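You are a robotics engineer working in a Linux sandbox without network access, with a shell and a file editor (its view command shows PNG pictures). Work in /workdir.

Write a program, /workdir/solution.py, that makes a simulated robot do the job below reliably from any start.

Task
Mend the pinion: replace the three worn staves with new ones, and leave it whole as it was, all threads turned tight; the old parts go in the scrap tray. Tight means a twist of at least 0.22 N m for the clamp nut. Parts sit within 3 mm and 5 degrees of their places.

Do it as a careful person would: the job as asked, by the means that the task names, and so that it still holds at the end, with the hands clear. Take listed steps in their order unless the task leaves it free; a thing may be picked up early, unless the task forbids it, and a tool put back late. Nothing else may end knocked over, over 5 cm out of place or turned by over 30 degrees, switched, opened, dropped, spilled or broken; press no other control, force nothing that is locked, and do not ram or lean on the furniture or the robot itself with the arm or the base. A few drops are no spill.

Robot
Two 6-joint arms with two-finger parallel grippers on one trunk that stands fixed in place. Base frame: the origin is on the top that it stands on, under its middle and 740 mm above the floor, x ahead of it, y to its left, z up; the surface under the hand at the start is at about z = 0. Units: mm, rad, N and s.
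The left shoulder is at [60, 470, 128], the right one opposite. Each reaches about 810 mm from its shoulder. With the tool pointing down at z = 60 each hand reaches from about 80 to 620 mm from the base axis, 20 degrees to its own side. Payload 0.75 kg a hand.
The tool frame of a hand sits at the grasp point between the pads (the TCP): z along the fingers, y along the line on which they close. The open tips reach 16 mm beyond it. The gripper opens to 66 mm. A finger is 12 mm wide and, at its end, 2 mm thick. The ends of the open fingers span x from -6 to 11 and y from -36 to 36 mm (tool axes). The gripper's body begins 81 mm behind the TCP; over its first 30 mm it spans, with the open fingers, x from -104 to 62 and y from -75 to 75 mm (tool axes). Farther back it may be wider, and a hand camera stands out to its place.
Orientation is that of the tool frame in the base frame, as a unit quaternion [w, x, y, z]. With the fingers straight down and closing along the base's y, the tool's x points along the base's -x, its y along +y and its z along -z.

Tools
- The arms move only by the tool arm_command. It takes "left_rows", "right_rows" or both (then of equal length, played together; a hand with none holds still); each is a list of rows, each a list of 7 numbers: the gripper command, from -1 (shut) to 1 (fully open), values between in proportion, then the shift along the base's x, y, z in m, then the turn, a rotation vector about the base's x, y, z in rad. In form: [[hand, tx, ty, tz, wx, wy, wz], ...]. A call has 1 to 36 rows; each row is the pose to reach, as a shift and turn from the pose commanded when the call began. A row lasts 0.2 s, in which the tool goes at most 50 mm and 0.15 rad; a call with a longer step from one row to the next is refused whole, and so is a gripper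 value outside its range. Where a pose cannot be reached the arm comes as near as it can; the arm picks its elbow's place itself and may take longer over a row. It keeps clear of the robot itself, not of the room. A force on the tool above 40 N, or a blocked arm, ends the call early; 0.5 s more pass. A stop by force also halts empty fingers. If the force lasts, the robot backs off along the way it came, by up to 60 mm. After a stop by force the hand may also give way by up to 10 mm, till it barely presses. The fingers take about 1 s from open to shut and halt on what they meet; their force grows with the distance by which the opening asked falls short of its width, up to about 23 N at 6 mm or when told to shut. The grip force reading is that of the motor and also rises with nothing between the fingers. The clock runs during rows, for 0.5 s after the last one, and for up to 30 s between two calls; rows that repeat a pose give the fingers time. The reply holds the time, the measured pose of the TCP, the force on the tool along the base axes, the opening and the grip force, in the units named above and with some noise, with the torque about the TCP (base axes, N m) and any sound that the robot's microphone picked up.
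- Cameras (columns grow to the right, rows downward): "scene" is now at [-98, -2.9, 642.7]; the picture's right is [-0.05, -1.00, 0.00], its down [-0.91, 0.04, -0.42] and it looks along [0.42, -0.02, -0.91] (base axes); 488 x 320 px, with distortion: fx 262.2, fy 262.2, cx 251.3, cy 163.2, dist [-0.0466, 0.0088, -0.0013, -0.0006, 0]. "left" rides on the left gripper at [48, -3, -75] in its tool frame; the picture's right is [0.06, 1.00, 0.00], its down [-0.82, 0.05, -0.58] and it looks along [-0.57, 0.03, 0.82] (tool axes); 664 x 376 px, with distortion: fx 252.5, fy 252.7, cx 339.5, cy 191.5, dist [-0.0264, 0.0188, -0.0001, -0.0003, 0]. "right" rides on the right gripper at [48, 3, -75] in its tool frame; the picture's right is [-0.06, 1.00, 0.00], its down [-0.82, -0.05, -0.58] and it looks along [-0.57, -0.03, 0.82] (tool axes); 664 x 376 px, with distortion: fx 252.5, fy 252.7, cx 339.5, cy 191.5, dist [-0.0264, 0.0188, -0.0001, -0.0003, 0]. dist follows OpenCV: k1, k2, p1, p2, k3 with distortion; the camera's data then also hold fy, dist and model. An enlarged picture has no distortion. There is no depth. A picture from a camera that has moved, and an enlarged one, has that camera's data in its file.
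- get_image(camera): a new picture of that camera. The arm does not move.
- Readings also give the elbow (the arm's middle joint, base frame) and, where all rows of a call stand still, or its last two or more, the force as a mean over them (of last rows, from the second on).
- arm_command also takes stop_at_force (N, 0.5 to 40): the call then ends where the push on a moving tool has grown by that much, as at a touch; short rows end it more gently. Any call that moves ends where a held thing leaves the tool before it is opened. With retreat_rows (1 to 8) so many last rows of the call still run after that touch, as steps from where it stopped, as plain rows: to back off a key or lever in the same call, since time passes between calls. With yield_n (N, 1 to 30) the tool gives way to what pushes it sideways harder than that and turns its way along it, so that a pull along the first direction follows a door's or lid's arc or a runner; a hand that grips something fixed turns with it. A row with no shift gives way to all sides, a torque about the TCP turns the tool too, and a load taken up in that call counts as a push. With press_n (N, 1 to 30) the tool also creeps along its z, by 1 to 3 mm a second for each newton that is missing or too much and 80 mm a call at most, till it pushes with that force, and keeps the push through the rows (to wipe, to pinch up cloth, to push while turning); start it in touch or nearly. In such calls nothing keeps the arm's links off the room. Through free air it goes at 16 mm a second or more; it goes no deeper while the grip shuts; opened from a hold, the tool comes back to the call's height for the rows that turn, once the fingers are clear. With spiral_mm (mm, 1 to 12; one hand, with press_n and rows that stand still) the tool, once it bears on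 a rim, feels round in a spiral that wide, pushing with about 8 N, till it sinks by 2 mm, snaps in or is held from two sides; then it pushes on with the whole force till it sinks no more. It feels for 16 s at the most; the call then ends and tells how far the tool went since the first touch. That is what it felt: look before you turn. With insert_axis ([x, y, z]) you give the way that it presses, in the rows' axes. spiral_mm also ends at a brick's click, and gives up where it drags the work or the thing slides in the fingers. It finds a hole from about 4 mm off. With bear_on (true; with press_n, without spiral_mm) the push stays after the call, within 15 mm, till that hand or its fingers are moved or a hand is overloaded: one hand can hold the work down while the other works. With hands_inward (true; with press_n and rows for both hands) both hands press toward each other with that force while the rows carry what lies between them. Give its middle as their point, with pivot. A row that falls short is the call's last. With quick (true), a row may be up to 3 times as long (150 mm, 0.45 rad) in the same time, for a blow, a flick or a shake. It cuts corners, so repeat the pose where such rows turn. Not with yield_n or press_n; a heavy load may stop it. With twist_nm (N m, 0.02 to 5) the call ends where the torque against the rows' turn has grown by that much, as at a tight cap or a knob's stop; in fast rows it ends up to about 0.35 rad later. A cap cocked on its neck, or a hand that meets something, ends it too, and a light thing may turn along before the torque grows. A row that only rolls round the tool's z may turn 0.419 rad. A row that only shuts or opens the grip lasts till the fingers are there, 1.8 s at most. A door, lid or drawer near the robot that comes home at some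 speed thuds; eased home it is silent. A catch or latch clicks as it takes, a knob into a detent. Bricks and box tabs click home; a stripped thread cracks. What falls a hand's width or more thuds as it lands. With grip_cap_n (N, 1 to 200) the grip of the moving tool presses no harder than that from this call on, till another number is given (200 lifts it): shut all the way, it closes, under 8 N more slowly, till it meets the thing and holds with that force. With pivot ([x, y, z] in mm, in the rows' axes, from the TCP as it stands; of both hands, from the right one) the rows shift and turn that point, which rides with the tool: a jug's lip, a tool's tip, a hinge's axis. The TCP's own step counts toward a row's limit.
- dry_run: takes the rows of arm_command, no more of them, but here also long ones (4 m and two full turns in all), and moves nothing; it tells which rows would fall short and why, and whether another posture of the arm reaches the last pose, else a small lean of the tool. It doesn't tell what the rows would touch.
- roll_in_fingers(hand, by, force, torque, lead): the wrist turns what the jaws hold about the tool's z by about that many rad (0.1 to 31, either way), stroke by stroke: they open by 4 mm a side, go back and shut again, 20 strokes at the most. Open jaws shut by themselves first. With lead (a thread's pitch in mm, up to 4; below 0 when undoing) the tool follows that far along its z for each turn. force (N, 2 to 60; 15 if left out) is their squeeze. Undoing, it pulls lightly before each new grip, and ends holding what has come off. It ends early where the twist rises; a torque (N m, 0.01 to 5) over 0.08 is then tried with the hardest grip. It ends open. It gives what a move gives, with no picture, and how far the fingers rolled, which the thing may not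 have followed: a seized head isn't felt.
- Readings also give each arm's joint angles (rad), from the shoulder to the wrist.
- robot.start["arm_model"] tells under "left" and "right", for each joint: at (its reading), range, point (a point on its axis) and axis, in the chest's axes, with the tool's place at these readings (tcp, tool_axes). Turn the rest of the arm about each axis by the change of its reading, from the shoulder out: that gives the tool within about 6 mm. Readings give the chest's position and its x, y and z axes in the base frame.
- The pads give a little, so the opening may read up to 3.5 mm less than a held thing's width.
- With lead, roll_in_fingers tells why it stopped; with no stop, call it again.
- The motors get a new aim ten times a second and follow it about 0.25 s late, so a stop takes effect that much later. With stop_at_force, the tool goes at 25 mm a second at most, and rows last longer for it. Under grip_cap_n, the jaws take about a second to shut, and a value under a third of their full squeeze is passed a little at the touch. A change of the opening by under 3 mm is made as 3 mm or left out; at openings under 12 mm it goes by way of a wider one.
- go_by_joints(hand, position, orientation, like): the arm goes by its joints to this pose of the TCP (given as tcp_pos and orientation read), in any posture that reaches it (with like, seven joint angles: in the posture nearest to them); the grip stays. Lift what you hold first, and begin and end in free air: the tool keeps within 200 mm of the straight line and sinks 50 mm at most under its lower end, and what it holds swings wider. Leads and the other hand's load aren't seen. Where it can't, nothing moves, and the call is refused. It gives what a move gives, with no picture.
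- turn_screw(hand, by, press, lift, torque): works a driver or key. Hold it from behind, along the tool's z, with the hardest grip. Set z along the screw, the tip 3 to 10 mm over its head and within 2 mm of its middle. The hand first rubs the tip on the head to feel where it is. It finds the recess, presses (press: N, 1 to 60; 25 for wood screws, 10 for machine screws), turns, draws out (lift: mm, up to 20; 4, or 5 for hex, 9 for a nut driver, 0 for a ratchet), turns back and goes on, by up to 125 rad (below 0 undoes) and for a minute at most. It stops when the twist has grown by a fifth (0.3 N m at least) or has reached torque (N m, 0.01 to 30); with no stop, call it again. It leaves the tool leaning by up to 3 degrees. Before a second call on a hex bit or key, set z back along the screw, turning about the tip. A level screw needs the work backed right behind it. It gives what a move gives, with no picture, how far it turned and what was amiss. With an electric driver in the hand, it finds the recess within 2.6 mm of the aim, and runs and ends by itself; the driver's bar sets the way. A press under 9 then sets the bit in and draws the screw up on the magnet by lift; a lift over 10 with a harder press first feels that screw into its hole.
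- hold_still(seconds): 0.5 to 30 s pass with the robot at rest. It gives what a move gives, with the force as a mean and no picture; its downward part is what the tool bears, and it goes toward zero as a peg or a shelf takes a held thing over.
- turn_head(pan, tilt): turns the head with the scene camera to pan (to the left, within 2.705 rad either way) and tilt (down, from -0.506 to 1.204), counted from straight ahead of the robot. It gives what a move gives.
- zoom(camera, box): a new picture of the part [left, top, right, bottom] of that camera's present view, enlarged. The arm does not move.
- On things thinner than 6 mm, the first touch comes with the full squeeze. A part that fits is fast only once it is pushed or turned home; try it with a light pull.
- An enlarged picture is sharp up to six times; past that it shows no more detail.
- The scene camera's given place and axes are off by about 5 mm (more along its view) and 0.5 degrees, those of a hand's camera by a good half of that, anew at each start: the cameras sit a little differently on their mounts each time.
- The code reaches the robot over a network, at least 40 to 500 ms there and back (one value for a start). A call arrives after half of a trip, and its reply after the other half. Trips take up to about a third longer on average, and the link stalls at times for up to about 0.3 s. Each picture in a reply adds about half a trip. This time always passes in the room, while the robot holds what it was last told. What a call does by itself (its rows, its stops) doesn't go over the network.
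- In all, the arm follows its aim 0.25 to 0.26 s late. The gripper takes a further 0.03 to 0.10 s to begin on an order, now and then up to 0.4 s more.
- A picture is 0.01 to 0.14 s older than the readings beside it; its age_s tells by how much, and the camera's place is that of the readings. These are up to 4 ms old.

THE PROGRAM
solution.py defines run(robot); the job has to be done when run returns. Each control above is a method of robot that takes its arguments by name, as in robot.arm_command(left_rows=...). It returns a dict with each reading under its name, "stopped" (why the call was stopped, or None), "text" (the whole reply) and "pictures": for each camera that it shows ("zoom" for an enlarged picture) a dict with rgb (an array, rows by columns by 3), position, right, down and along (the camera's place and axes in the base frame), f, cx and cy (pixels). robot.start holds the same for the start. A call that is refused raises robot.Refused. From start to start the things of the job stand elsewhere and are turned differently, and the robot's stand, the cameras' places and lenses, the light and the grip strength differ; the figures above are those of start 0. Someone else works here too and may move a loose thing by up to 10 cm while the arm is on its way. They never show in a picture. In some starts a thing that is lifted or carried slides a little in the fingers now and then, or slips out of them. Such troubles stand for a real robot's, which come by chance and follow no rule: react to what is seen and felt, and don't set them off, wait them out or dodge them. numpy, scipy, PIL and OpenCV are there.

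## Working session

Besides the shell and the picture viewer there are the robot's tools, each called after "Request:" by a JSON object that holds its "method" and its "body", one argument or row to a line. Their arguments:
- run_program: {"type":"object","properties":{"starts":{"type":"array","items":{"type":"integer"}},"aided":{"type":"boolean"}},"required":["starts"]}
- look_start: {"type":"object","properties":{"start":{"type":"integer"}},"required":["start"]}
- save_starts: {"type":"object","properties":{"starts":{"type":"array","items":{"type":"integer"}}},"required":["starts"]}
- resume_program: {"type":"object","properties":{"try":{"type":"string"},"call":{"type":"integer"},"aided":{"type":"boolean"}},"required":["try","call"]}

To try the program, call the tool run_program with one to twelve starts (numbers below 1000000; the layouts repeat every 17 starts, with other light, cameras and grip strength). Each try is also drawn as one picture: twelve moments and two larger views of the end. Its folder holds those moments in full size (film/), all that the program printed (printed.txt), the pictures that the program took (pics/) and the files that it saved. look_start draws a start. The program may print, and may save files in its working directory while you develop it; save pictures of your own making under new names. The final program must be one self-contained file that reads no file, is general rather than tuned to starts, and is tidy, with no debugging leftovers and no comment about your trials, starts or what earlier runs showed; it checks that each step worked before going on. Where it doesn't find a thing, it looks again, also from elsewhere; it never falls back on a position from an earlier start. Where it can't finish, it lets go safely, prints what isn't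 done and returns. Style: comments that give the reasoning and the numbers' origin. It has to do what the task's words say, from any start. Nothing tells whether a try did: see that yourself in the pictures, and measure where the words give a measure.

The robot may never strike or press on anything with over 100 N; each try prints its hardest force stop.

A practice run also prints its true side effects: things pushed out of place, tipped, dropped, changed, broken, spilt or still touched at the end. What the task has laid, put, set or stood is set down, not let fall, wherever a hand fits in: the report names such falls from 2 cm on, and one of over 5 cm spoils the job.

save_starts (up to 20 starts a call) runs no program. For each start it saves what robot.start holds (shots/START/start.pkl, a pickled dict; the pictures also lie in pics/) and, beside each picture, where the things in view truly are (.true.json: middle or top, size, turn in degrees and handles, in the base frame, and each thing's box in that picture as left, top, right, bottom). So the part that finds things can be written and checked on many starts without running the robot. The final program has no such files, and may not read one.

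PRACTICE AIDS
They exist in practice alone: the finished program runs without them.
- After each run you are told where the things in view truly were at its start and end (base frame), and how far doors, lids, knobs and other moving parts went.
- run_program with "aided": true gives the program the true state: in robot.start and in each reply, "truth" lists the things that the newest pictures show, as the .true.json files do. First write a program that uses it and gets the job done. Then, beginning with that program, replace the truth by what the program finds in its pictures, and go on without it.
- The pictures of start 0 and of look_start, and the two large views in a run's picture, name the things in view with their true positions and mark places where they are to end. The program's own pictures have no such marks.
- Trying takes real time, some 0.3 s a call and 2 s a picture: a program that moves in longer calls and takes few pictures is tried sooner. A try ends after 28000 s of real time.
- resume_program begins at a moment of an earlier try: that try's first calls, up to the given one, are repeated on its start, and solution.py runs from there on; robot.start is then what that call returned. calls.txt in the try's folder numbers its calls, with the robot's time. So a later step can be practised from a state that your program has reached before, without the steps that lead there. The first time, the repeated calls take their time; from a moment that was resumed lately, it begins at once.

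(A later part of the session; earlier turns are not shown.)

Request:
{"method": "run_program", "body": {
  "starts": [75,76,77,78,79,80,81,82,83,84,85,86]
}}

```text
start 75: the program ran to its end; ended at 1152 s after 518 calls; force stops 0; side effects: none; picture: runs/055_start75/film.png
truly, at the start (base frame, mm): pale stave middle [122.0, 299.0, 54.0], turned -55.0 degrees; pale stave middle [230.0, 75.0, 76.0], turned -90.0 degrees; pale stave middle [157.0, 250.0, 54.0], turned -55.0 degrees; pale stave middle [160.0, 75.0, 76.0], turned -90.0 degrees; pale stave middle [191.0, 201.0, 54.0], turned -55.0 degrees; pale stave middle [160.0, 5.0, 76.0], turned -90.0 degrees; top disc middle [195.0, 40.0, 133.0], turned -90.0 degrees; clamp nut middle [195.0, 40.0, 165.0], turned -90.0 degrees; worn stave middle [230.0, 5.0, 76.0], turned -90.0 degrees; worn stave middle [145.0, 40.0, 76.0], turned -90.0 degrees; scrap top [253.0, -251.0, 4.0], turned -74.0 degrees; stave rack middle [157.0, 250.0, 8.0], turned -55.0 degrees; scrap tray middle [253.0, -251.0, 18.0], turned -74.0 degrees; lantern leaflet middle [474.0, -215.0, 133.0], turned -94.0 degrees
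truly, at the end (base frame, mm): pale stave middle [195.0, -10.0, 76.0], turned -90.0 degrees; pale stave middle [195.0, 90.0, 76.0], turned -115.0 degrees; pale stave middle [245.0, 40.0, 76.0], turned -90.0 degrees; pale stave middle [230.0, 75.0, 76.0], turned -90.0 degrees; pale stave middle [145.0, 40.0, 76.0], turned -29.0 degrees; pale stave middle [160.0, 75.0, 76.0], turned -90.0 degrees; pale stave middle [230.0, 4.0, 76.0], turned 91.0 degrees; pale stave middle [160.0, 5.0, 76.0], turned -90.0 degrees; top disc middle [195.0, 40.0, 133.0], turned -90.0 degrees; clamp nut middle [195.0, 40.0, 165.0], turned -10.0 degrees; worn stave middle [250.0, -247.0, 14.0], turned 107.0 degrees; worn stave middle [262.0, -290.0, 14.0], turned -74.0 degrees; worn stave middle [238.0, -204.0, 14.0], turned -74.0 degrees; scrap top [256.0, -250.0, 4.0], turned -74.0 degrees; scrap tray middle [256.0, -250.0, 18.0], turned -74.0 degrees; lantern leaflet middle [474.0, -215.0, 133.0], turned -94.0 degrees
The pinion is mended.

start 76: the program ran to its end; ended at 1271 s after 498 calls; force stops 0; side effects: none; picture: runs/055_start76/film.png
truly, at the start (base frame, mm): pale stave middle [245.0, -10.0, 76.0], turned -90.0 degrees; pale stave middle [133.0, 230.0, 54.0], turned -89.0 degrees; pale stave middle [280.0, 75.0, 76.0], turned -90.0 degrees; pale stave middle [134.0, 170.0, 54.0], turned -89.0 degrees; pale stave middle [210.0, 75.0, 76.0], turned -90.0 degrees; pale stave middle [135.0, 110.0, 54.0], turned -89.0 degrees; pale stave middle [210.0, 5.0, 76.0], turned -90.0 degrees; top disc middle [245.0, 40.0, 133.0], turned -90.0 degrees; clamp nut middle [245.0, 40.0, 165.0], turned -90.0 degrees; worn stave middle [280.0, 5.0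, 76.0], turned -90.0 degrees; worn stave middle [245.0, 90.0, 76.0], turned -90.0 degrees; worn stave middle [195.0, 40.0, 76.0], turned -90.0 degrees; scrap top [221.0, -259.0, 4.0], turned -113.0 degrees; stave rack middle [134.0, 170.0, 8.0], turned -89.0 degrees; scrap tray middle [221.0, -259.0, 18.0], turned -113.0 degrees
truly, at the end (base frame, mm): pale stave middle [245.0, -10.0, 76.0], turned -90.0 degrees; pale stave middle [245.0, 90.0, 76.0], turned -149.0 degrees; pale stave middle [295.0, 40.0, 76.0], turned -90.0 degrees; pale stave middle [280.0, 75.0, 76.0], turned -90.0 degrees; pale stave middle [195.0, 40.0, 76.0], turned -54.0 degrees; pale stave middle [210.0, 75.0, 76.0], turned -90.0 degrees; pale stave middle [280.0, 5.0, 76.0], turned 85.0 degrees; pale stave middle [210.0, 5.0, 76.0], turned -90.0 degrees; top disc middle [245.0, 40.0, 133.0], turned -90.0 degrees; clamp nut middle [245.0, 40.0, 165.0], turned -5.0 degrees; worn stave middle [222.0, -257.0, 14.0], turned 157.0 degrees; worn stave middle [253.0, -268.0, 14.0], turned 157.0 degrees; worn stave middle [193.0, -246.0, 14.0], turned -23.0 degrees; scrap top [223.0, -256.0, 4.0], turned -113.0 degrees; scrap tray middle [223.0, -256.0, 18.0], turned -113.0 degrees; stave rack middle [134.0, 171.0, 8.0], turned -89.0 degrees
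The pinion is mended.

start 77: the program ran to its end; ended at 1164 s after 551 calls; force stops 0; side effects: none; picture: runs/055_start77/film.png
truly, at the start (base frame, mm): pale stave middle [295.0, -60.0, 76.0], turned -90.0 degrees; pale stave middle [228.0, 289.0, 54.0], turned -114.0 degrees; pale stave middle [330.0, 25.0, 76.0], turned -90.0 degrees; pale stave middle [204.0, 234.0, 54.0], turned -114.0 degrees; pale stave middle [260.0, 25.0, 76.0], turned -90.0 degrees; pale stave middle [179.0, 179.0, 54.0], turned -114.0 degrees; pale stave middle [260.0, -45.0, 76.0], turned -90.0 degrees; top disc middle [295.0, -10.0, 133.0], turned -90.0 degrees; clamp nut middle [295.0, -10.0, 165.0], turned -90.0 degrees; worn stave middle [330.0, -45.0, 76.0], turned -90.0 degrees; worn stave middle [295.0, 40.0, 76.0], turned -90.0 degrees; worn stave middle [245.0, -10.0, 76.0], turned -90.0 degrees; scrap top [257.0, -291.0, 4.0], turned -88.0 degrees; stave rack middle [204.0, 234.0, 8.0], turned -114.0 degrees; scrap tray middle [257.0, -291.0, 18.0], turned -88.0 degrees; lantern leaflet middle [582.0, -183.0, 133.0], turned -88.0 degrees
truly, at the end (base frame, mm): pale stave middle [295.0, -60.0, 76.0], turned -90.0 degrees; pale stave middle [330.0, -45.0, 76.0], turned 29.0 degrees; pale stave middle [345.0, -10.0, 76.0], turned -90.0 degrees; pale stave middle [330.0, 25.0, 76.0], turned -90.0 degrees; pale stave middle [245.0, -10.0, 76.0], turned -93.0 degrees; pale stave middle [260.0, 25.0, 76.0], turned -90.0 degrees; pale stave middle [295.0, 40.0, 76.0], turned -172.0 degrees; pale stave middle [260.0, -45.0, 76.0], turned -90.0 degrees; top disc middle [295.0, -10.0, 133.0], turned -91.0 degrees; clamp nut middle [295.0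, -10.0, 165.0], turned 54.0 degrees; worn stave middle [258.0, -287.0, 14.0], turned 93.0 degrees; worn stave middle [259.0, -331.0, 14.0], turned -87.0 degrees; worn stave middle [254.0, -240.0, 14.0], turned -87.0 degrees; scrap top [260.0, -290.0, 4.0], turned -87.0 degrees; scrap tray middle [260.0, -290.0, 18.0], turned -87.0 degrees; stave rack middle [203.0, 235.0, 8.0], turned -114.0 degrees
The pinion is mended.

start 78: the program ran to its end; ended at 1214 s after 540 calls; force stops 0; side effects: none; picture: runs/055_start78/film.png
truly, at the start (base frame, mm): pale stave middle [291.0, 316.0, 54.0], turned -103.0 degrees; pale stave middle [230.0, 75.0, 76.0], turned -90.0 degrees; pale stave middle [277.0, 257.0, 54.0], turned -103.0 degrees; pale stave middle [160.0, 75.0, 76.0], turned -90.0 degrees; pale stave middle [264.0, 199.0, 54.0], turned -103.0 degrees; pale stave middle [160.0, 5.0, 76.0], turned -90.0 degrees; top disc middle [195.0, 40.0, 133.0], turned -90.0 degrees; clamp nut middle [195.0, 40.0, 165.0], turned -90.0 degrees; worn stave middle [145.0, 40.0, 76.0], turned -90.0 degrees; scrap top [197.0, -220.0, 4.0], turned -103.0 degrees; stave rack middle [277.0, 257.0, 8.0], turned -103.0 degrees; lantern leaflet middle [501.0, -204.0, 133.0], turned -92.0 degrees; scrap tray middle [197.0, -220.0, 18.0], turned -103.0 degrees
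truly, at the end (base frame, mm): pale stave middle [195.0, -10.0, 76.0], turned -90.0 degrees; pale stave middle [230.0, 5.0, 76.0], turned 28.0 degrees; pale stave middle [245.0, 40.0, 76.0], turned -90.0 degrees; pale stave middle [230.0, 75.0, 76.0], turned -90.0 degrees; pale stave middle [145.0, 40.0, 76.0], turned -102.0 degrees; pale stave middle [160.0, 75.0, 76.0], turned -90.0 degrees; pale stave middle [195.0, 90.0, 76.0], turned 178.0 degrees; pale stave middle [160.0, 5.0, 76.0], turned -90.0 degrees; top disc middle [195.0, 40.0, 133.0], turned -89.0 degrees; clamp nut middle [195.0, 40.0, 165.0], turned -8.0 degrees; worn stave middle [193.0, -215.0, 14.0], turned 77.0 degrees; worn stave middle [184.0, -260.0, 14.0], turned -103.0 degrees; worn stave middle [202.0, -173.0, 14.0], turned -103.0 degrees; scrap top [197.0, -220.0, 4.0], turned -103.0 degrees; stave rack middle [277.0, 258.0, 8.0], turned -104.0 degrees; lantern leaflet middle [501.0, -204.0, 133.0], turned -92.0 degrees
The pinion is mended.

start 79: the program ran to its end; ended at 1274 s after 520 calls; force stops 0; side effects: none; picture: runs/055_start79/film.png
truly, at the start (base frame, mm): pale stave middle [245.0, -60.0, 76.0], turned -90.0 degrees; pale stave middle [276.0, 354.0, 54.0], turned -103.0 degrees; pale stave middle [280.0, 25.0, 76.0], turned -90.0 degrees; pale stave middle [263.0, 296.0, 54.0], turned -103.0 degrees; pale stave middle [210.0, 25.0, 76.0], turned -90.0 degrees; pale stave middle [249.0, 238.0, 54.0], turned -103.0 degrees; pale stave middle [210.0, -45.0, 76.0], turned -90.0 degrees; top disc middle [245.0, -10.0, 133.0], turned -90.0 degrees; clamp nut middle [245.0, -10.0, 165.0], turned -90.0 degrees; worn stave middle [280.0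, -45.0, 76.0], turned -90.0 degrees; worn stave middle [245.0, 40.0, 76.0], turned -90.0 degrees; worn stave middle [195.0, -10.0, 76.0], turned -90.0 degrees; scrap top [294.0, -250.0, 4.0], turned -86.0 degrees; scrap tray middle [294.0, -250.0, 18.0], turned -86.0 degrees; stave rack middle [263.0, 296.0, 8.0], turned -103.0 degrees; lantern leaflet middle [493.0, -291.0, 133.0], turned -90.0 degrees
truly, at the end (base frame, mm): pale stave middle [245.0, -60.0, 76.0], turned -90.0 degrees; pale stave middle [280.0, -46.0, 76.0], turned 52.0 degrees; pale stave middle [295.0, -10.0, 76.0], turned -90.0 degrees; pale stave middle [280.0, 25.0, 76.0], turned -90.0 degrees; pale stave middle [196.0, -10.0, 76.0], turned -104.0 degrees; pale stave middle [210.0, 25.0, 76.0], turned -90.0 degrees; pale stave middle [245.0, 40.0, 76.0], turned 176.0 degrees; pale stave middle [210.0, -45.0, 76.0], turned -90.0 degrees; top disc middle [245.0, -10.0, 133.0], turned -90.0 degrees; clamp nut middle [245.0, -10.0, 165.0], turned -124.0 degrees; worn stave middle [295.0, -247.0, 14.0], turned 94.0 degrees; worn stave middle [301.0, -292.0, 14.0], turned -86.0 degrees; worn stave middle [295.0, -204.0, 14.0], turned -86.0 degrees; scrap top [301.0, -248.0, 4.0], turned -85.0 degrees; lantern leaflet middle [493.0, -291.0, 133.0], turned -90.0 degrees; stave rack middle [261.0, 297.0, 8.0], turned -103.0 degrees
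The pinion is mended.

start 80: the program ran to its end; ended at 1238 s after 533 calls; force stops 1, the hardest at 40 N; side effects: none; picture: runs/055_start80/film.png
truly, at the start (base frame, mm): pale stave middle [295.0, -10.0, 76.0], turned -90.0 degrees; pale stave middle [224.0, 347.0, 54.0], turned -81.0 degrees; pale stave middle [345.0, 40.0, 76.0], turned -90.0 degrees; pale stave middle [330.0, 75.0, 76.0], turned -90.0 degrees; pale stave middle [233.0, 288.0, 54.0], turned -81.0 degrees; pale stave middle [260.0, 75.0, 76.0], turned -90.0 degrees; pale stave middle [242.0, 229.0, 54.0], turned -81.0 degrees; pale stave middle [260.0, 5.0, 76.0], turned -90.0 degrees; top disc middle [295.0, 40.0, 133.0], turned -90.0 degrees; clamp nut middle [295.0, 40.0, 165.0], turned -90.0 degrees; worn stave middle [330.0, 5.0, 76.0], turned -90.0 degrees; worn stave middle [295.0, 90.0, 76.0], turned -90.0 degrees; worn stave middle [245.0, 40.0, 76.0], turned -90.0 degrees; scrap top [275.0, -242.0, 4.0], turned -61.0 degrees; stave rack middle [233.0, 288.0, 8.0], turned -81.0 degrees; scrap tray middle [275.0, -242.0, 18.0], turned -61.0 degrees
truly, at the end (base frame, mm): pale stave middle [295.0, -10.0, 76.0], turned -90.0 degrees; pale stave middle [295.0, 90.0, 76.0], turned -177.0 degrees; pale stave middle [345.0, 40.0, 76.0], turned -90.0 degrees; pale stave middle [330.0, 75.0, 76.0], turned -90.0 degrees; pale stave middle [245.0, 40.0, 76.0], turned -77.0 degrees; pale stave middle [260.0, 75.0, 76.0], turned -90.0 degrees; pale stave middle [330.0, 5.0, 76.0], turned 61.0 degrees; pale stave middle [260.0, 5.0, 76.0], turned -90.0 degrees; top disc middle [295.0, 40.0, 133.0], turned -90.0 degrees; clamp nut middle [295.0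, 40.0, 165.0], turned -18.0 degrees; worn stave middle [272.0, -230.0, 14.0], turned 29.0 degrees; worn stave middle [302.0, -215.0, 14.0], turned -150.0 degrees; worn stave middle [249.0, -250.0, 14.0], turned -151.0 degrees; scrap top [275.0, -242.0, 4.0], turned -61.0 degrees; stave rack middle [232.0, 290.0, 8.0], turned -81.0 degrees; scrap tray middle [275.0, -242.0, 18.0], turned -61.0 degrees
The pinion is mended.

start 81: the program ran to its end; ended at 1194 s after 523 calls; force stops 0; side effects: none; picture: runs/055_start81/film.png
truly, at the start (base frame, mm): pale stave middle [384.0, 325.0, 54.0], turned -118.0 degrees; pale stave middle [355.0, 272.0, 54.0], turned -118.0 degrees; pale stave middle [160.0, 75.0, 76.0], turned -90.0 degrees; pale stave middle [326.0, 219.0, 54.0], turned -118.0 degrees; pale stave middle [160.0, 5.0, 76.0], turned -90.0 degrees; top disc middle [195.0, 40.0, 133.0], turned -90.0 degrees; clamp nut middle [195.0, 40.0, 165.0], turned -90.0 degrees; worn stave middle [145.0, 40.0, 76.0], turned -90.0 degrees; scrap top [265.0, -191.0, 4.0], turned -59.0 degrees; stave rack middle [355.0, 272.0, 8.0], turned -118.0 degrees; scrap tray middle [265.0, -191.0, 18.0], turned -59.0 degrees; lantern leaflet middle [482.0, -146.0, 133.0], turned -91.0 degrees
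truly, at the end (base frame, mm): pale stave middle [195.0, -10.0, 76.0], turned -90.0 degrees; pale stave middle [230.0, 5.0, 76.0], turned 7.0 degrees; pale stave middle [245.0, 40.0, 76.0], turned -90.0 degrees; pale stave middle [230.0, 75.0, 76.0], turned -90.0 degrees; pale stave middle [145.0, 40.0, 76.0], turned -121.0 degrees; pale stave middle [160.0, 75.0, 76.0], turned -90.0 degrees; pale stave middle [195.0, 90.0, 76.0], turned 158.0 degrees; pale stave middle [160.0, 5.0, 76.0], turned -90.0 degrees; top disc middle [195.0, 40.0, 133.0], turned -89.0 degrees; clamp nut middle [195.0, 40.0, 165.0], turned -9.0 degrees; worn stave middle [264.0, -181.0, 14.0], turned 31.0 degrees; worn stave middle [289.0, -166.0, 14.0], turned -149.0 degrees; worn stave middle [237.0, -197.0, 14.0], turned -149.0 degrees; scrap top [265.0, -191.0, 4.0], turned -59.0 degrees; stave rack middle [354.0, 274.0, 8.0], turned -119.0 degrees; scrap tray middle [265.0, -191.0, 18.0], turned -59.0 degrees
The pinion is mended.

start 82: the program ran to its end; ended at 1182 s after 544 calls; force stops 0; side effects: none; picture: runs/055_start82/film.png
truly, at the start (base frame, mm): pale stave middle [295.0, -10.0, 76.0], turned -90.0 degrees; pale stave middle [217.0, 276.0, 54.0], turned -98.0 degrees; pale stave middle [330.0, 75.0, 76.0], turned -90.0 degrees; pale stave middle [208.0, 216.0, 54.0], turned -98.0 degrees; pale stave middle [260.0, 75.0, 76.0], turned -90.0 degrees; pale stave middle [200.0, 157.0, 54.0], turned -98.0 degrees; pale stave middle [260.0, 5.0, 76.0], turned -90.0 degrees; top disc middle [295.0, 40.0, 133.0], turned -90.0 degrees; clamp nut middle [295.0, 40.0, 165.0], turned -90.0 degrees; worn stave middle [330.0, 5.0, 76.0],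 turned -90.0 degrees; worn stave middle [295.0, 90.0, 76.0], turned -90.0 degrees; worn stave middle [245.0, 40.0, 76.0], turned -90.0 degrees; scrap top [266.0, -213.0, 4.0], turned -80.0 degrees; stave rack middle [208.0, 216.0, 8.0], turned -98.0 degrees; scrap tray middle [266.0, -213.0, 18.0], turned -80.0 degrees; lantern leaflet middle [572.0, -195.0, 133.0], turned -100.0 degrees
truly, at the end (base frame, mm): pale stave middle [295.0, -10.0, 76.0], turned -90.0 degrees; pale stave middle [331.0, 5.0, 76.0], turned 47.0 degrees; pale stave middle [345.0, 40.0, 76.0], turned -90.0 degrees; pale stave middle [330.0, 75.0, 76.0], turned -90.0 degrees; pale stave middle [246.0, 40.0, 76.0], turned -76.0 degrees; pale stave middle [260.0, 75.0, 76.0], turned -90.0 degrees; pale stave middle [295.0, 90.0, 76.0], turned -163.0 degrees; pale stave middle [260.0, 5.0, 76.0], turned -90.0 degrees; top disc middle [295.0, 40.0, 133.0], turned -89.0 degrees; clamp nut middle [295.0, 40.0, 165.0], turned -152.0 degrees; worn stave middle [269.0, -207.0, 14.0], turned 100.0 degrees; worn stave middle [276.0, -248.0, 14.0], turned -80.0 degrees; worn stave middle [264.0, -161.0, 14.0], turned -79.0 degrees; scrap top [275.0, -208.0, 4.0], turned -80.0 degrees; scrap tray middle [275.0, -208.0, 18.0], turned -80.0 degrees; stave rack middle [208.0, 217.0, 8.0], turned -98.0 degrees
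The pinion is mended.

start 83: the program ran to its end; ended at 1239 s after 541 calls; force stops 0; side effects: none; picture: runs/055_start83/film.png
truly, at the start (base frame, mm): pale stave middle [79.0, 238.0, 54.0], turned -85.0 degrees; pale stave middle [230.0, 75.0, 76.0], turned -90.0 degrees; pale stave middle [85.0, 178.0, 54.0], turned -85.0 degrees; pale stave middle [160.0, 75.0, 76.0], turned -90.0 degrees; pale stave middle [90.0, 118.0, 54.0], turned -85.0 degrees; pale stave middle [160.0, 5.0, 76.0], turned -90.0 degrees; top disc middle [195.0, 40.0, 133.0], turned -90.0 degrees; clamp nut middle [195.0, 40.0, 165.0], turned -90.0 degrees; worn stave middle [145.0, 40.0, 76.0], turned -90.0 degrees; scrap top [184.0, -151.0, 4.0], turned -61.0 degrees; stave rack middle [85.0, 178.0, 8.0], turned -85.0 degrees; lantern leaflet middle [443.0, -132.0, 133.0], turned -85.0 degrees
truly, at the end (base frame, mm): pale stave middle [195.0, -10.0, 76.0], turned -90.0 degrees; pale stave middle [195.0, 90.0, 76.0], turned -133.0 degrees; pale stave middle [245.0, 40.0, 76.0], turned -90.0 degrees; pale stave middle [230.0, 75.0, 76.0], turned -90.0 degrees; pale stave middle [145.0, 40.0, 76.0], turned -42.0 degrees; pale stave middle [160.0, 75.0, 76.0], turned -90.0 degrees; pale stave middle [230.0, 4.0, 76.0], turned 90.0 degrees; pale stave middle [160.0, 5.0, 76.0], turned -90.0 degrees; top disc middle [195.0, 40.0, 133.0], turned -90.0 degrees; clamp nut middle [195.0, 40.0, 165.0], turned -8.0 degrees; worn stave middle [183.0, -149.0, 14.0], turned 119.0 degrees; worn stave middle [206.0, -187.0, 14.0], turned 118.0 degrees; worn stave middle [160.0, -108.0, 14.0], turned -61.0 degrees; scrap top [184.0, -151.0, 4.0], turned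 -61.0 degrees; lantern leaflet middle [443.0, -132.0, 133.0], turned -85.0 degrees; scrap tray middle [184.0, -151.0, 18.0], turned -61.0 degrees
The pinion is mended.

start 84: the program ran to its end; ended at 1205 s after 552 calls; force stops 0; side effects: none; picture: runs/055_start84/film.png
truly, at the start (base frame, mm): pale stave middle [295.0, -110.0, 76.0], turned -90.0 degrees; pale stave middle [181.0, 290.0, 54.0], turned -80.0 degrees; pale stave middle [330.0, -25.0, 76.0], turned -90.0 degrees; pale stave middle [191.0, 231.0, 54.0], turned -80.0 degrees; pale stave middle [260.0, -25.0, 76.0], turned -90.0 degrees; pale stave middle [202.0, 171.0, 54.0], turned -80.0 degrees; pale stave middle [260.0, -95.0, 76.0], turned -90.0 degrees; top disc middle [295.0, -60.0, 133.0], turned -90.0 degrees; clamp nut middle [295.0, -60.0, 165.0], turned -90.0 degrees; worn stave middle [330.0, -95.0, 76.0], turned -90.0 degrees; worn stave middle [295.0, -10.0, 76.0], turned -90.0 degrees; worn stave middle [245.0, -60.0, 76.0], turned -90.0 degrees; scrap top [227.0, -259.0, 4.0], turned -126.0 degrees; scrap tray middle [227.0, -259.0, 18.0], turned -126.0 degrees; lantern leaflet middle [545.0, -263.0, 133.0], turned -86.0 degrees; stave rack middle [191.0, 231.0, 8.0], turned -80.0 degrees
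truly, at the end (base frame, mm): pale stave middle [295.0, -110.0, 76.0], turned -90.0 degrees; pale stave middle [295.0, -10.0, 76.0], turned -155.0 degrees; pale stave middle [330.0, -25.0, 76.0], turned -90.0 degrees; pale stave middle [245.0, -60.0, 76.0], turned -69.0 degrees; pale stave middle [260.0, -25.0, 76.0], turned -90.0 degrees; pale stave middle [330.0, -95.0, 76.0], turned 83.0 degrees; pale stave middle [260.0, -95.0, 76.0], turned -90.0 degrees; top disc middle [295.0, -60.0, 133.0], turned -90.0 degrees; clamp nut middle [295.0, -60.0, 165.0], turned -133.0 degrees; worn stave middle [227.0, -256.0, 14.0], turned 144.0 degrees; worn stave middle [250.0, -277.0, 14.0], turned 144.0 degrees; worn stave middle [203.0, -237.0, 14.0], turned -36.0 degrees; scrap top [229.0, -257.0, 4.0], turned -126.0 degrees; scrap tray middle [229.0, -257.0, 18.0], turned -126.0 degrees; lantern leaflet middle [545.0, -263.0, 133.0], turned -86.0 degrees; stave rack middle [191.0, 231.0, 8.0], turned -80.0 degrees
The pinion is mended.

start 85: the program ran to its end; ended at 1202 s after 516 calls; force stops 0; side effects: none; picture: runs/055_start85/film.png
truly, at the start (base frame, mm): pale stave middle [298.0, 333.0, 54.0], turned -94.0 degrees; pale stave middle [294.0, 273.0, 54.0], turned -94.0 degrees; pale stave middle [160.0, 75.0, 76.0], turned -90.0 degrees; pale stave middle [290.0, 213.0, 54.0], turned -94.0 degrees; pale stave middle [160.0, 5.0, 76.0], turned -90.0 degrees; top disc middle [195.0, 40.0, 133.0], turned -90.0 degrees; clamp nut middle [195.0, 40.0, 165.0], turned -90.0 degrees; worn stave middle [145.0, 40.0, 76.0], turned -90.0 degrees; scrap top [234.0, -188.0, 4.0], turned -118.0 degrees; stave rack middle [294.0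, 273.0, 8.0], turned -94.0 degrees; lantern leaflet middle [459.0, -210.0, 133.0], turned -90.0 degrees; scrap tray middle [234.0, -188.0, 18.0], turned -118.0 degrees
truly, at the end (base frame, mm): pale stave middle [195.0, -10.0, 76.0], turned -90.0 degrees; pale stave middle [194.0, 90.0, 76.0], turned 165.0 degrees; pale stave middle [245.0, 40.0, 76.0], turned -90.0 degrees; pale stave middle [230.0, 75.0, 76.0], turned -90.0 degrees; pale stave middle [145.0, 40.0, 76.0], turned -93.0 degrees; pale stave middle [160.0, 75.0, 76.0], turned -90.0 degrees; pale stave middle [231.0, 5.0, 76.0], turned 51.0 degrees; pale stave middle [160.0, 5.0, 76.0], turned -90.0 degrees; top disc middle [195.0, 40.0, 133.0], turned -90.0 degrees; clamp nut middle [195.0, 40.0, 165.0], turned -9.0 degrees; worn stave middle [238.0, -187.0, 14.0], turned 152.0 degrees; worn stave middle [266.0, -202.0, 14.0], turned 152.0 degrees; worn stave middle [213.0, -171.0, 14.0], turned -28.0 degrees; scrap top [236.0, -185.0, 4.0], turned -118.0 degrees; stave rack middle [293.0, 273.0, 8.0], turned -94.0 degrees; lantern leaflet middle [459.0, -210.0, 133.0], turned -90.0 degrees
The pinion is mended.

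start 86: the program ran to its end; ended at 1184 s after 564 calls; force stops 0; side effects: none; picture: runs/055_start86/film.png
truly, at the start (base frame, mm): pale stave middle [245.0, -60.0, 76.0], turned -90.0 degrees; pale stave middle [402.0, 280.0, 54.0], turned -108.0 degrees; pale stave middle [280.0, 25.0, 76.0], turned -90.0 degrees; pale stave middle [384.0, 223.0, 54.0], turned -108.0 degrees; pale stave middle [210.0, 25.0, 76.0], turned -90.0 degrees; pale stave middle [365.0, 166.0, 54.0], turned -108.0 degrees; pale stave middle [210.0, -45.0, 76.0], turned -90.0 degrees; top disc middle [245.0, -10.0, 133.0], turned -90.0 degrees; clamp nut middle [245.0, -10.0, 165.0], turned -90.0 degrees; worn stave middle [280.0, -45.0, 76.0], turned -90.0 degrees; worn stave middle [245.0, 40.0, 76.0], turned -90.0 degrees; worn stave middle [195.0, -10.0, 76.0], turned -90.0 degrees; scrap top [218.0, -265.0, 4.0], turned -106.0 degrees; scrap tray middle [218.0, -265.0, 18.0], turned -106.0 degrees; stave rack middle [384.0, 223.0, 8.0], turned -108.0 degrees; lantern leaflet middle [510.0, -273.0, 133.0], turned -101.0 degrees
truly, at the end (base frame, mm): pale stave middle [245.0, -60.0, 76.0], turned -90.0 degrees; pale stave middle [280.0, -46.0, 76.0], turned 52.0 degrees; pale stave middle [295.0, -10.0, 76.0], turned -90.0 degrees; pale stave middle [280.0, 26.0, 76.0], turned -90.0 degrees; pale stave middle [195.0, -10.0, 76.0], turned -104.0 degrees; pale stave middle [210.0, 26.0, 76.0], turned -90.0 degrees; pale stave middle [245.0, 40.0, 76.0], turned 170.0 degrees; pale stave middle [210.0, -45.0, 76.0], turned -90.0 degrees; top disc middle [245.0, -10.0, 133.0], turned -90.0 degrees; clamp nut middle [245.0, -10.0, 165.0],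 turned -140.0 degrees; worn stave middle [220.0, -259.0, 14.0], turned 75.0 degrees; worn stave middle [206.0, -298.0, 14.0], turned -105.0 degrees; worn stave middle [232.0, -216.0, 14.0], turned -105.0 degrees; scrap top [222.0, -265.0, 4.0], turned -105.0 degrees; lantern leaflet middle [510.0, -273.0, 133.0], turned -101.0 degrees; scrap tray middle [222.0, -265.0, 18.0], turned -105.0 degrees
The pinion is mended.
```

```bash
cd /workdir/runs && ls 055_start80 && head -5 055_start80/calls.txt | cut -c1-300 && for d in 055_*; do echo "--- $d: $(cat $d/printed.txt | tr '\n' ' ')"; grep -n -i 'left the tool\|thud\|crack\|overload\|above 40\|blocked' $d/calls.txt | cut -c1-260; done
```

```text
calls.txt
film
film.png
pics
printed.txt
solution.py
1 1.5 s go_by_joints
2 2.9 s arm_command
3 3.1 s zoom
4 4.8 s go_by_joints
5 6.2 s arm_command
--- 055_start75: The pinion is mended. 
--- 055_start76: The pinion is mended. 
--- 055_start77: The pinion is mended. 
--- 055_start78: The pinion is mended. 
--- 055_start79: The pinion is mended. 
--- 055_start80: The pinion is mended. 
--- 055_start81: The pinion is mended. 
--- 055_start82: The pinion is mended. 
--- 055_start83: The pinion is mended. 
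--- 055_start84: The pinion is mended. 
--- 055_start85: The pinion is mended. 
--- 055_start86: The pinion is mended. 
```

View /workdir/runs/055_start80/film.png

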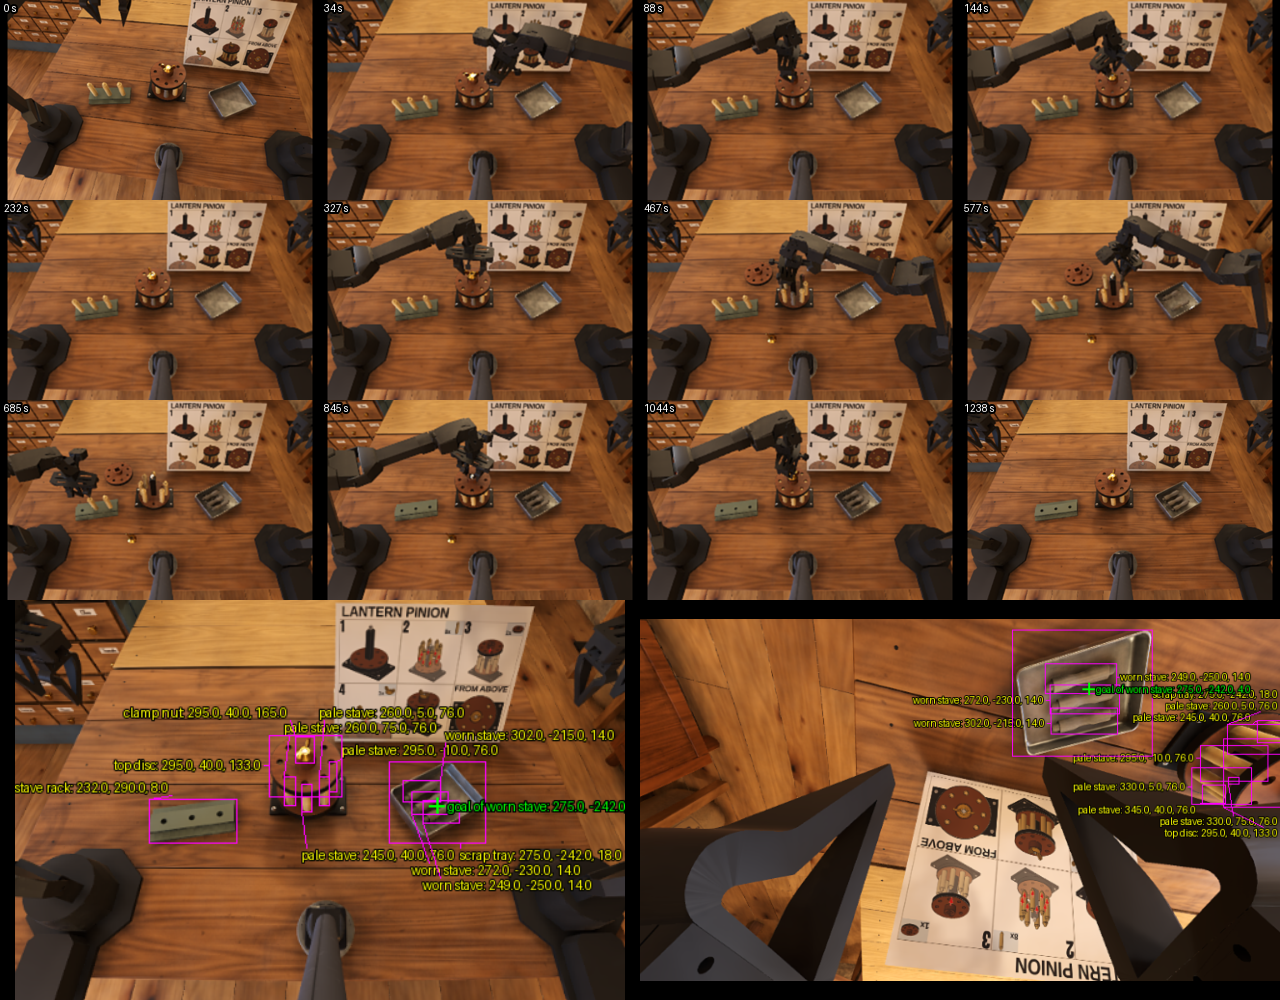

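```bash
cd /workdir/runs && awk '{$1="";$2="";$3="";print}' 055_*/calls.txt | sort | uniq -c; sed -n 40,130p 055_start80/calls.txt | tr '\n' ';'; echo; ls 055_start80/pics | grep png | head -60 | tr '\n' ' '; echo; cat /workdir/dev/y1.py | head -40
```

```text
   5657    arm_command
    326    get_image
     26    go_by_joints
      5    hold_still
     12    turn_head
    374    zoom
40 92.4 s arm_command;41 94.5 s arm_command;42 96.6 s arm_command;43 98.8 s arm_command;44 100.9 s arm_command;45 105.0 s arm_command;46 107.1 s arm_command;47 111.2 s arm_command;48 113.2 s arm_command;49 115.3 s arm_command;50 119.5 s arm_command;51 121.6 s arm_command;52 125.6 s arm_command;53 127.7 s arm_command;54 129.8 s arm_command;55 131.8 s arm_command;56 135.9 s arm_command;57 138.0 s arm_command;58 142.1 s arm_command;59 144.2 s arm_command;60 148.2 s arm_command;61 150.3 s arm_command;62 154.4 s arm_command;63 156.6 s arm_command;64 158.6 s arm_command;65 160.7 s arm_command;66 162.8 s arm_command;67 166.9 s arm_command;68 168.9 s arm_command;69 173.0 s arm_command;70 175.1 s arm_command;71 179.1 s arm_command;72 181.2 s arm_command;73 185.3 s arm_command;74 187.4 s arm_command;75 191.5 s arm_command;76 193.5 s arm_command;77 197.7 s arm_command;78 199.7 s arm_command;79 201.8 s arm_command;80 204.0 s arm_command;81 206.1 s arm_command;82 208.2 s arm_command;83 212.3 s arm_command;84 214.5 s arm_command;85 218.5 s arm_command;86 220.6 s arm_command;87 224.7 s arm_command;88 226.8 s arm_command;89 232.5 s arm_command;90 232.7 s get_image;91 233.3 s get_image;92 238.8 s arm_command;93 239.0 s zoom;94 242.9 s arm_command;95 245.0 s arm_command;96 247.0 s arm_command;97 249.1 s arm_command;98 251.2 s arm_command;99 253.9 s arm_command;100 256.5 s arm_command;101 260.4 s arm_command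;102 264.4 s arm_command;103 266.2 s arm_command;104 268.1 s arm_command;105 269.8 s arm_command;106 275.9 s arm_command;107 276.1 s zoom;108 281.2 s arm_command;109 283.3 s arm_command;110 286.0 s arm_command;111 288.6 s arm_command;112 293.1 s arm_command;113 297.6 s arm_command;114 299.9 s arm_command;115 301.8 s arm_command;116 303.5 s arm_command;117 309.6 s arm_command;118 309.8 s zoom;119 315.0 s arm_command;120 317.1 s arm_command;121 319.8 s arm_command;122 322.5 s arm_command;123 327.0 s arm_command;124 330.3 s arm_command;125 331.9 s hold_still;126 334.4 s arm_command;127 336.5 s arm_command;128 337.5 s go_by_joints;129 341.8 s arm_command;130 341.9 s get_image;
000_left.png 000_right.png 000_scene.png 003_zoom.png 007_zoom.png 009_scene.png 010_zoom.png 011_scene.png 012_scene.png 015_right.png 018_right.png 021_right.png 024_right.png 028_left.png 031_left.png 034_left.png 037_left.png 039_zoom.png 119_scene.png 120_scene.png 122_zoom.png 139_zoom.png 152_zoom.png 165_scene.png 166_scene.png 183_scene.png 185_left.png 209_zoom.png 211_scene.png 213_zoom.png 223_right.png 234_right.png 236_zoom.png 245_right.png 256_right.png 258_zoom.png 267_right.png 278_right.png 280_scene.png 282_zoom.png 284_zoom.png 294_zoom.png 304_zoom.png 307_zoom.png 309_zoom.png 312_zoom.png 319_zoom.png 330_zoom.png 333_zoom.png 335_zoom.png 337_zoom.png 345_zoom.png 352_zoom.png 355_zoom.png 358_left.png 368_left.png 388_left.png 390_zoom.png 400_zoom.png 414_zoom.png 
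def main(robot):
    _run(robot)
```

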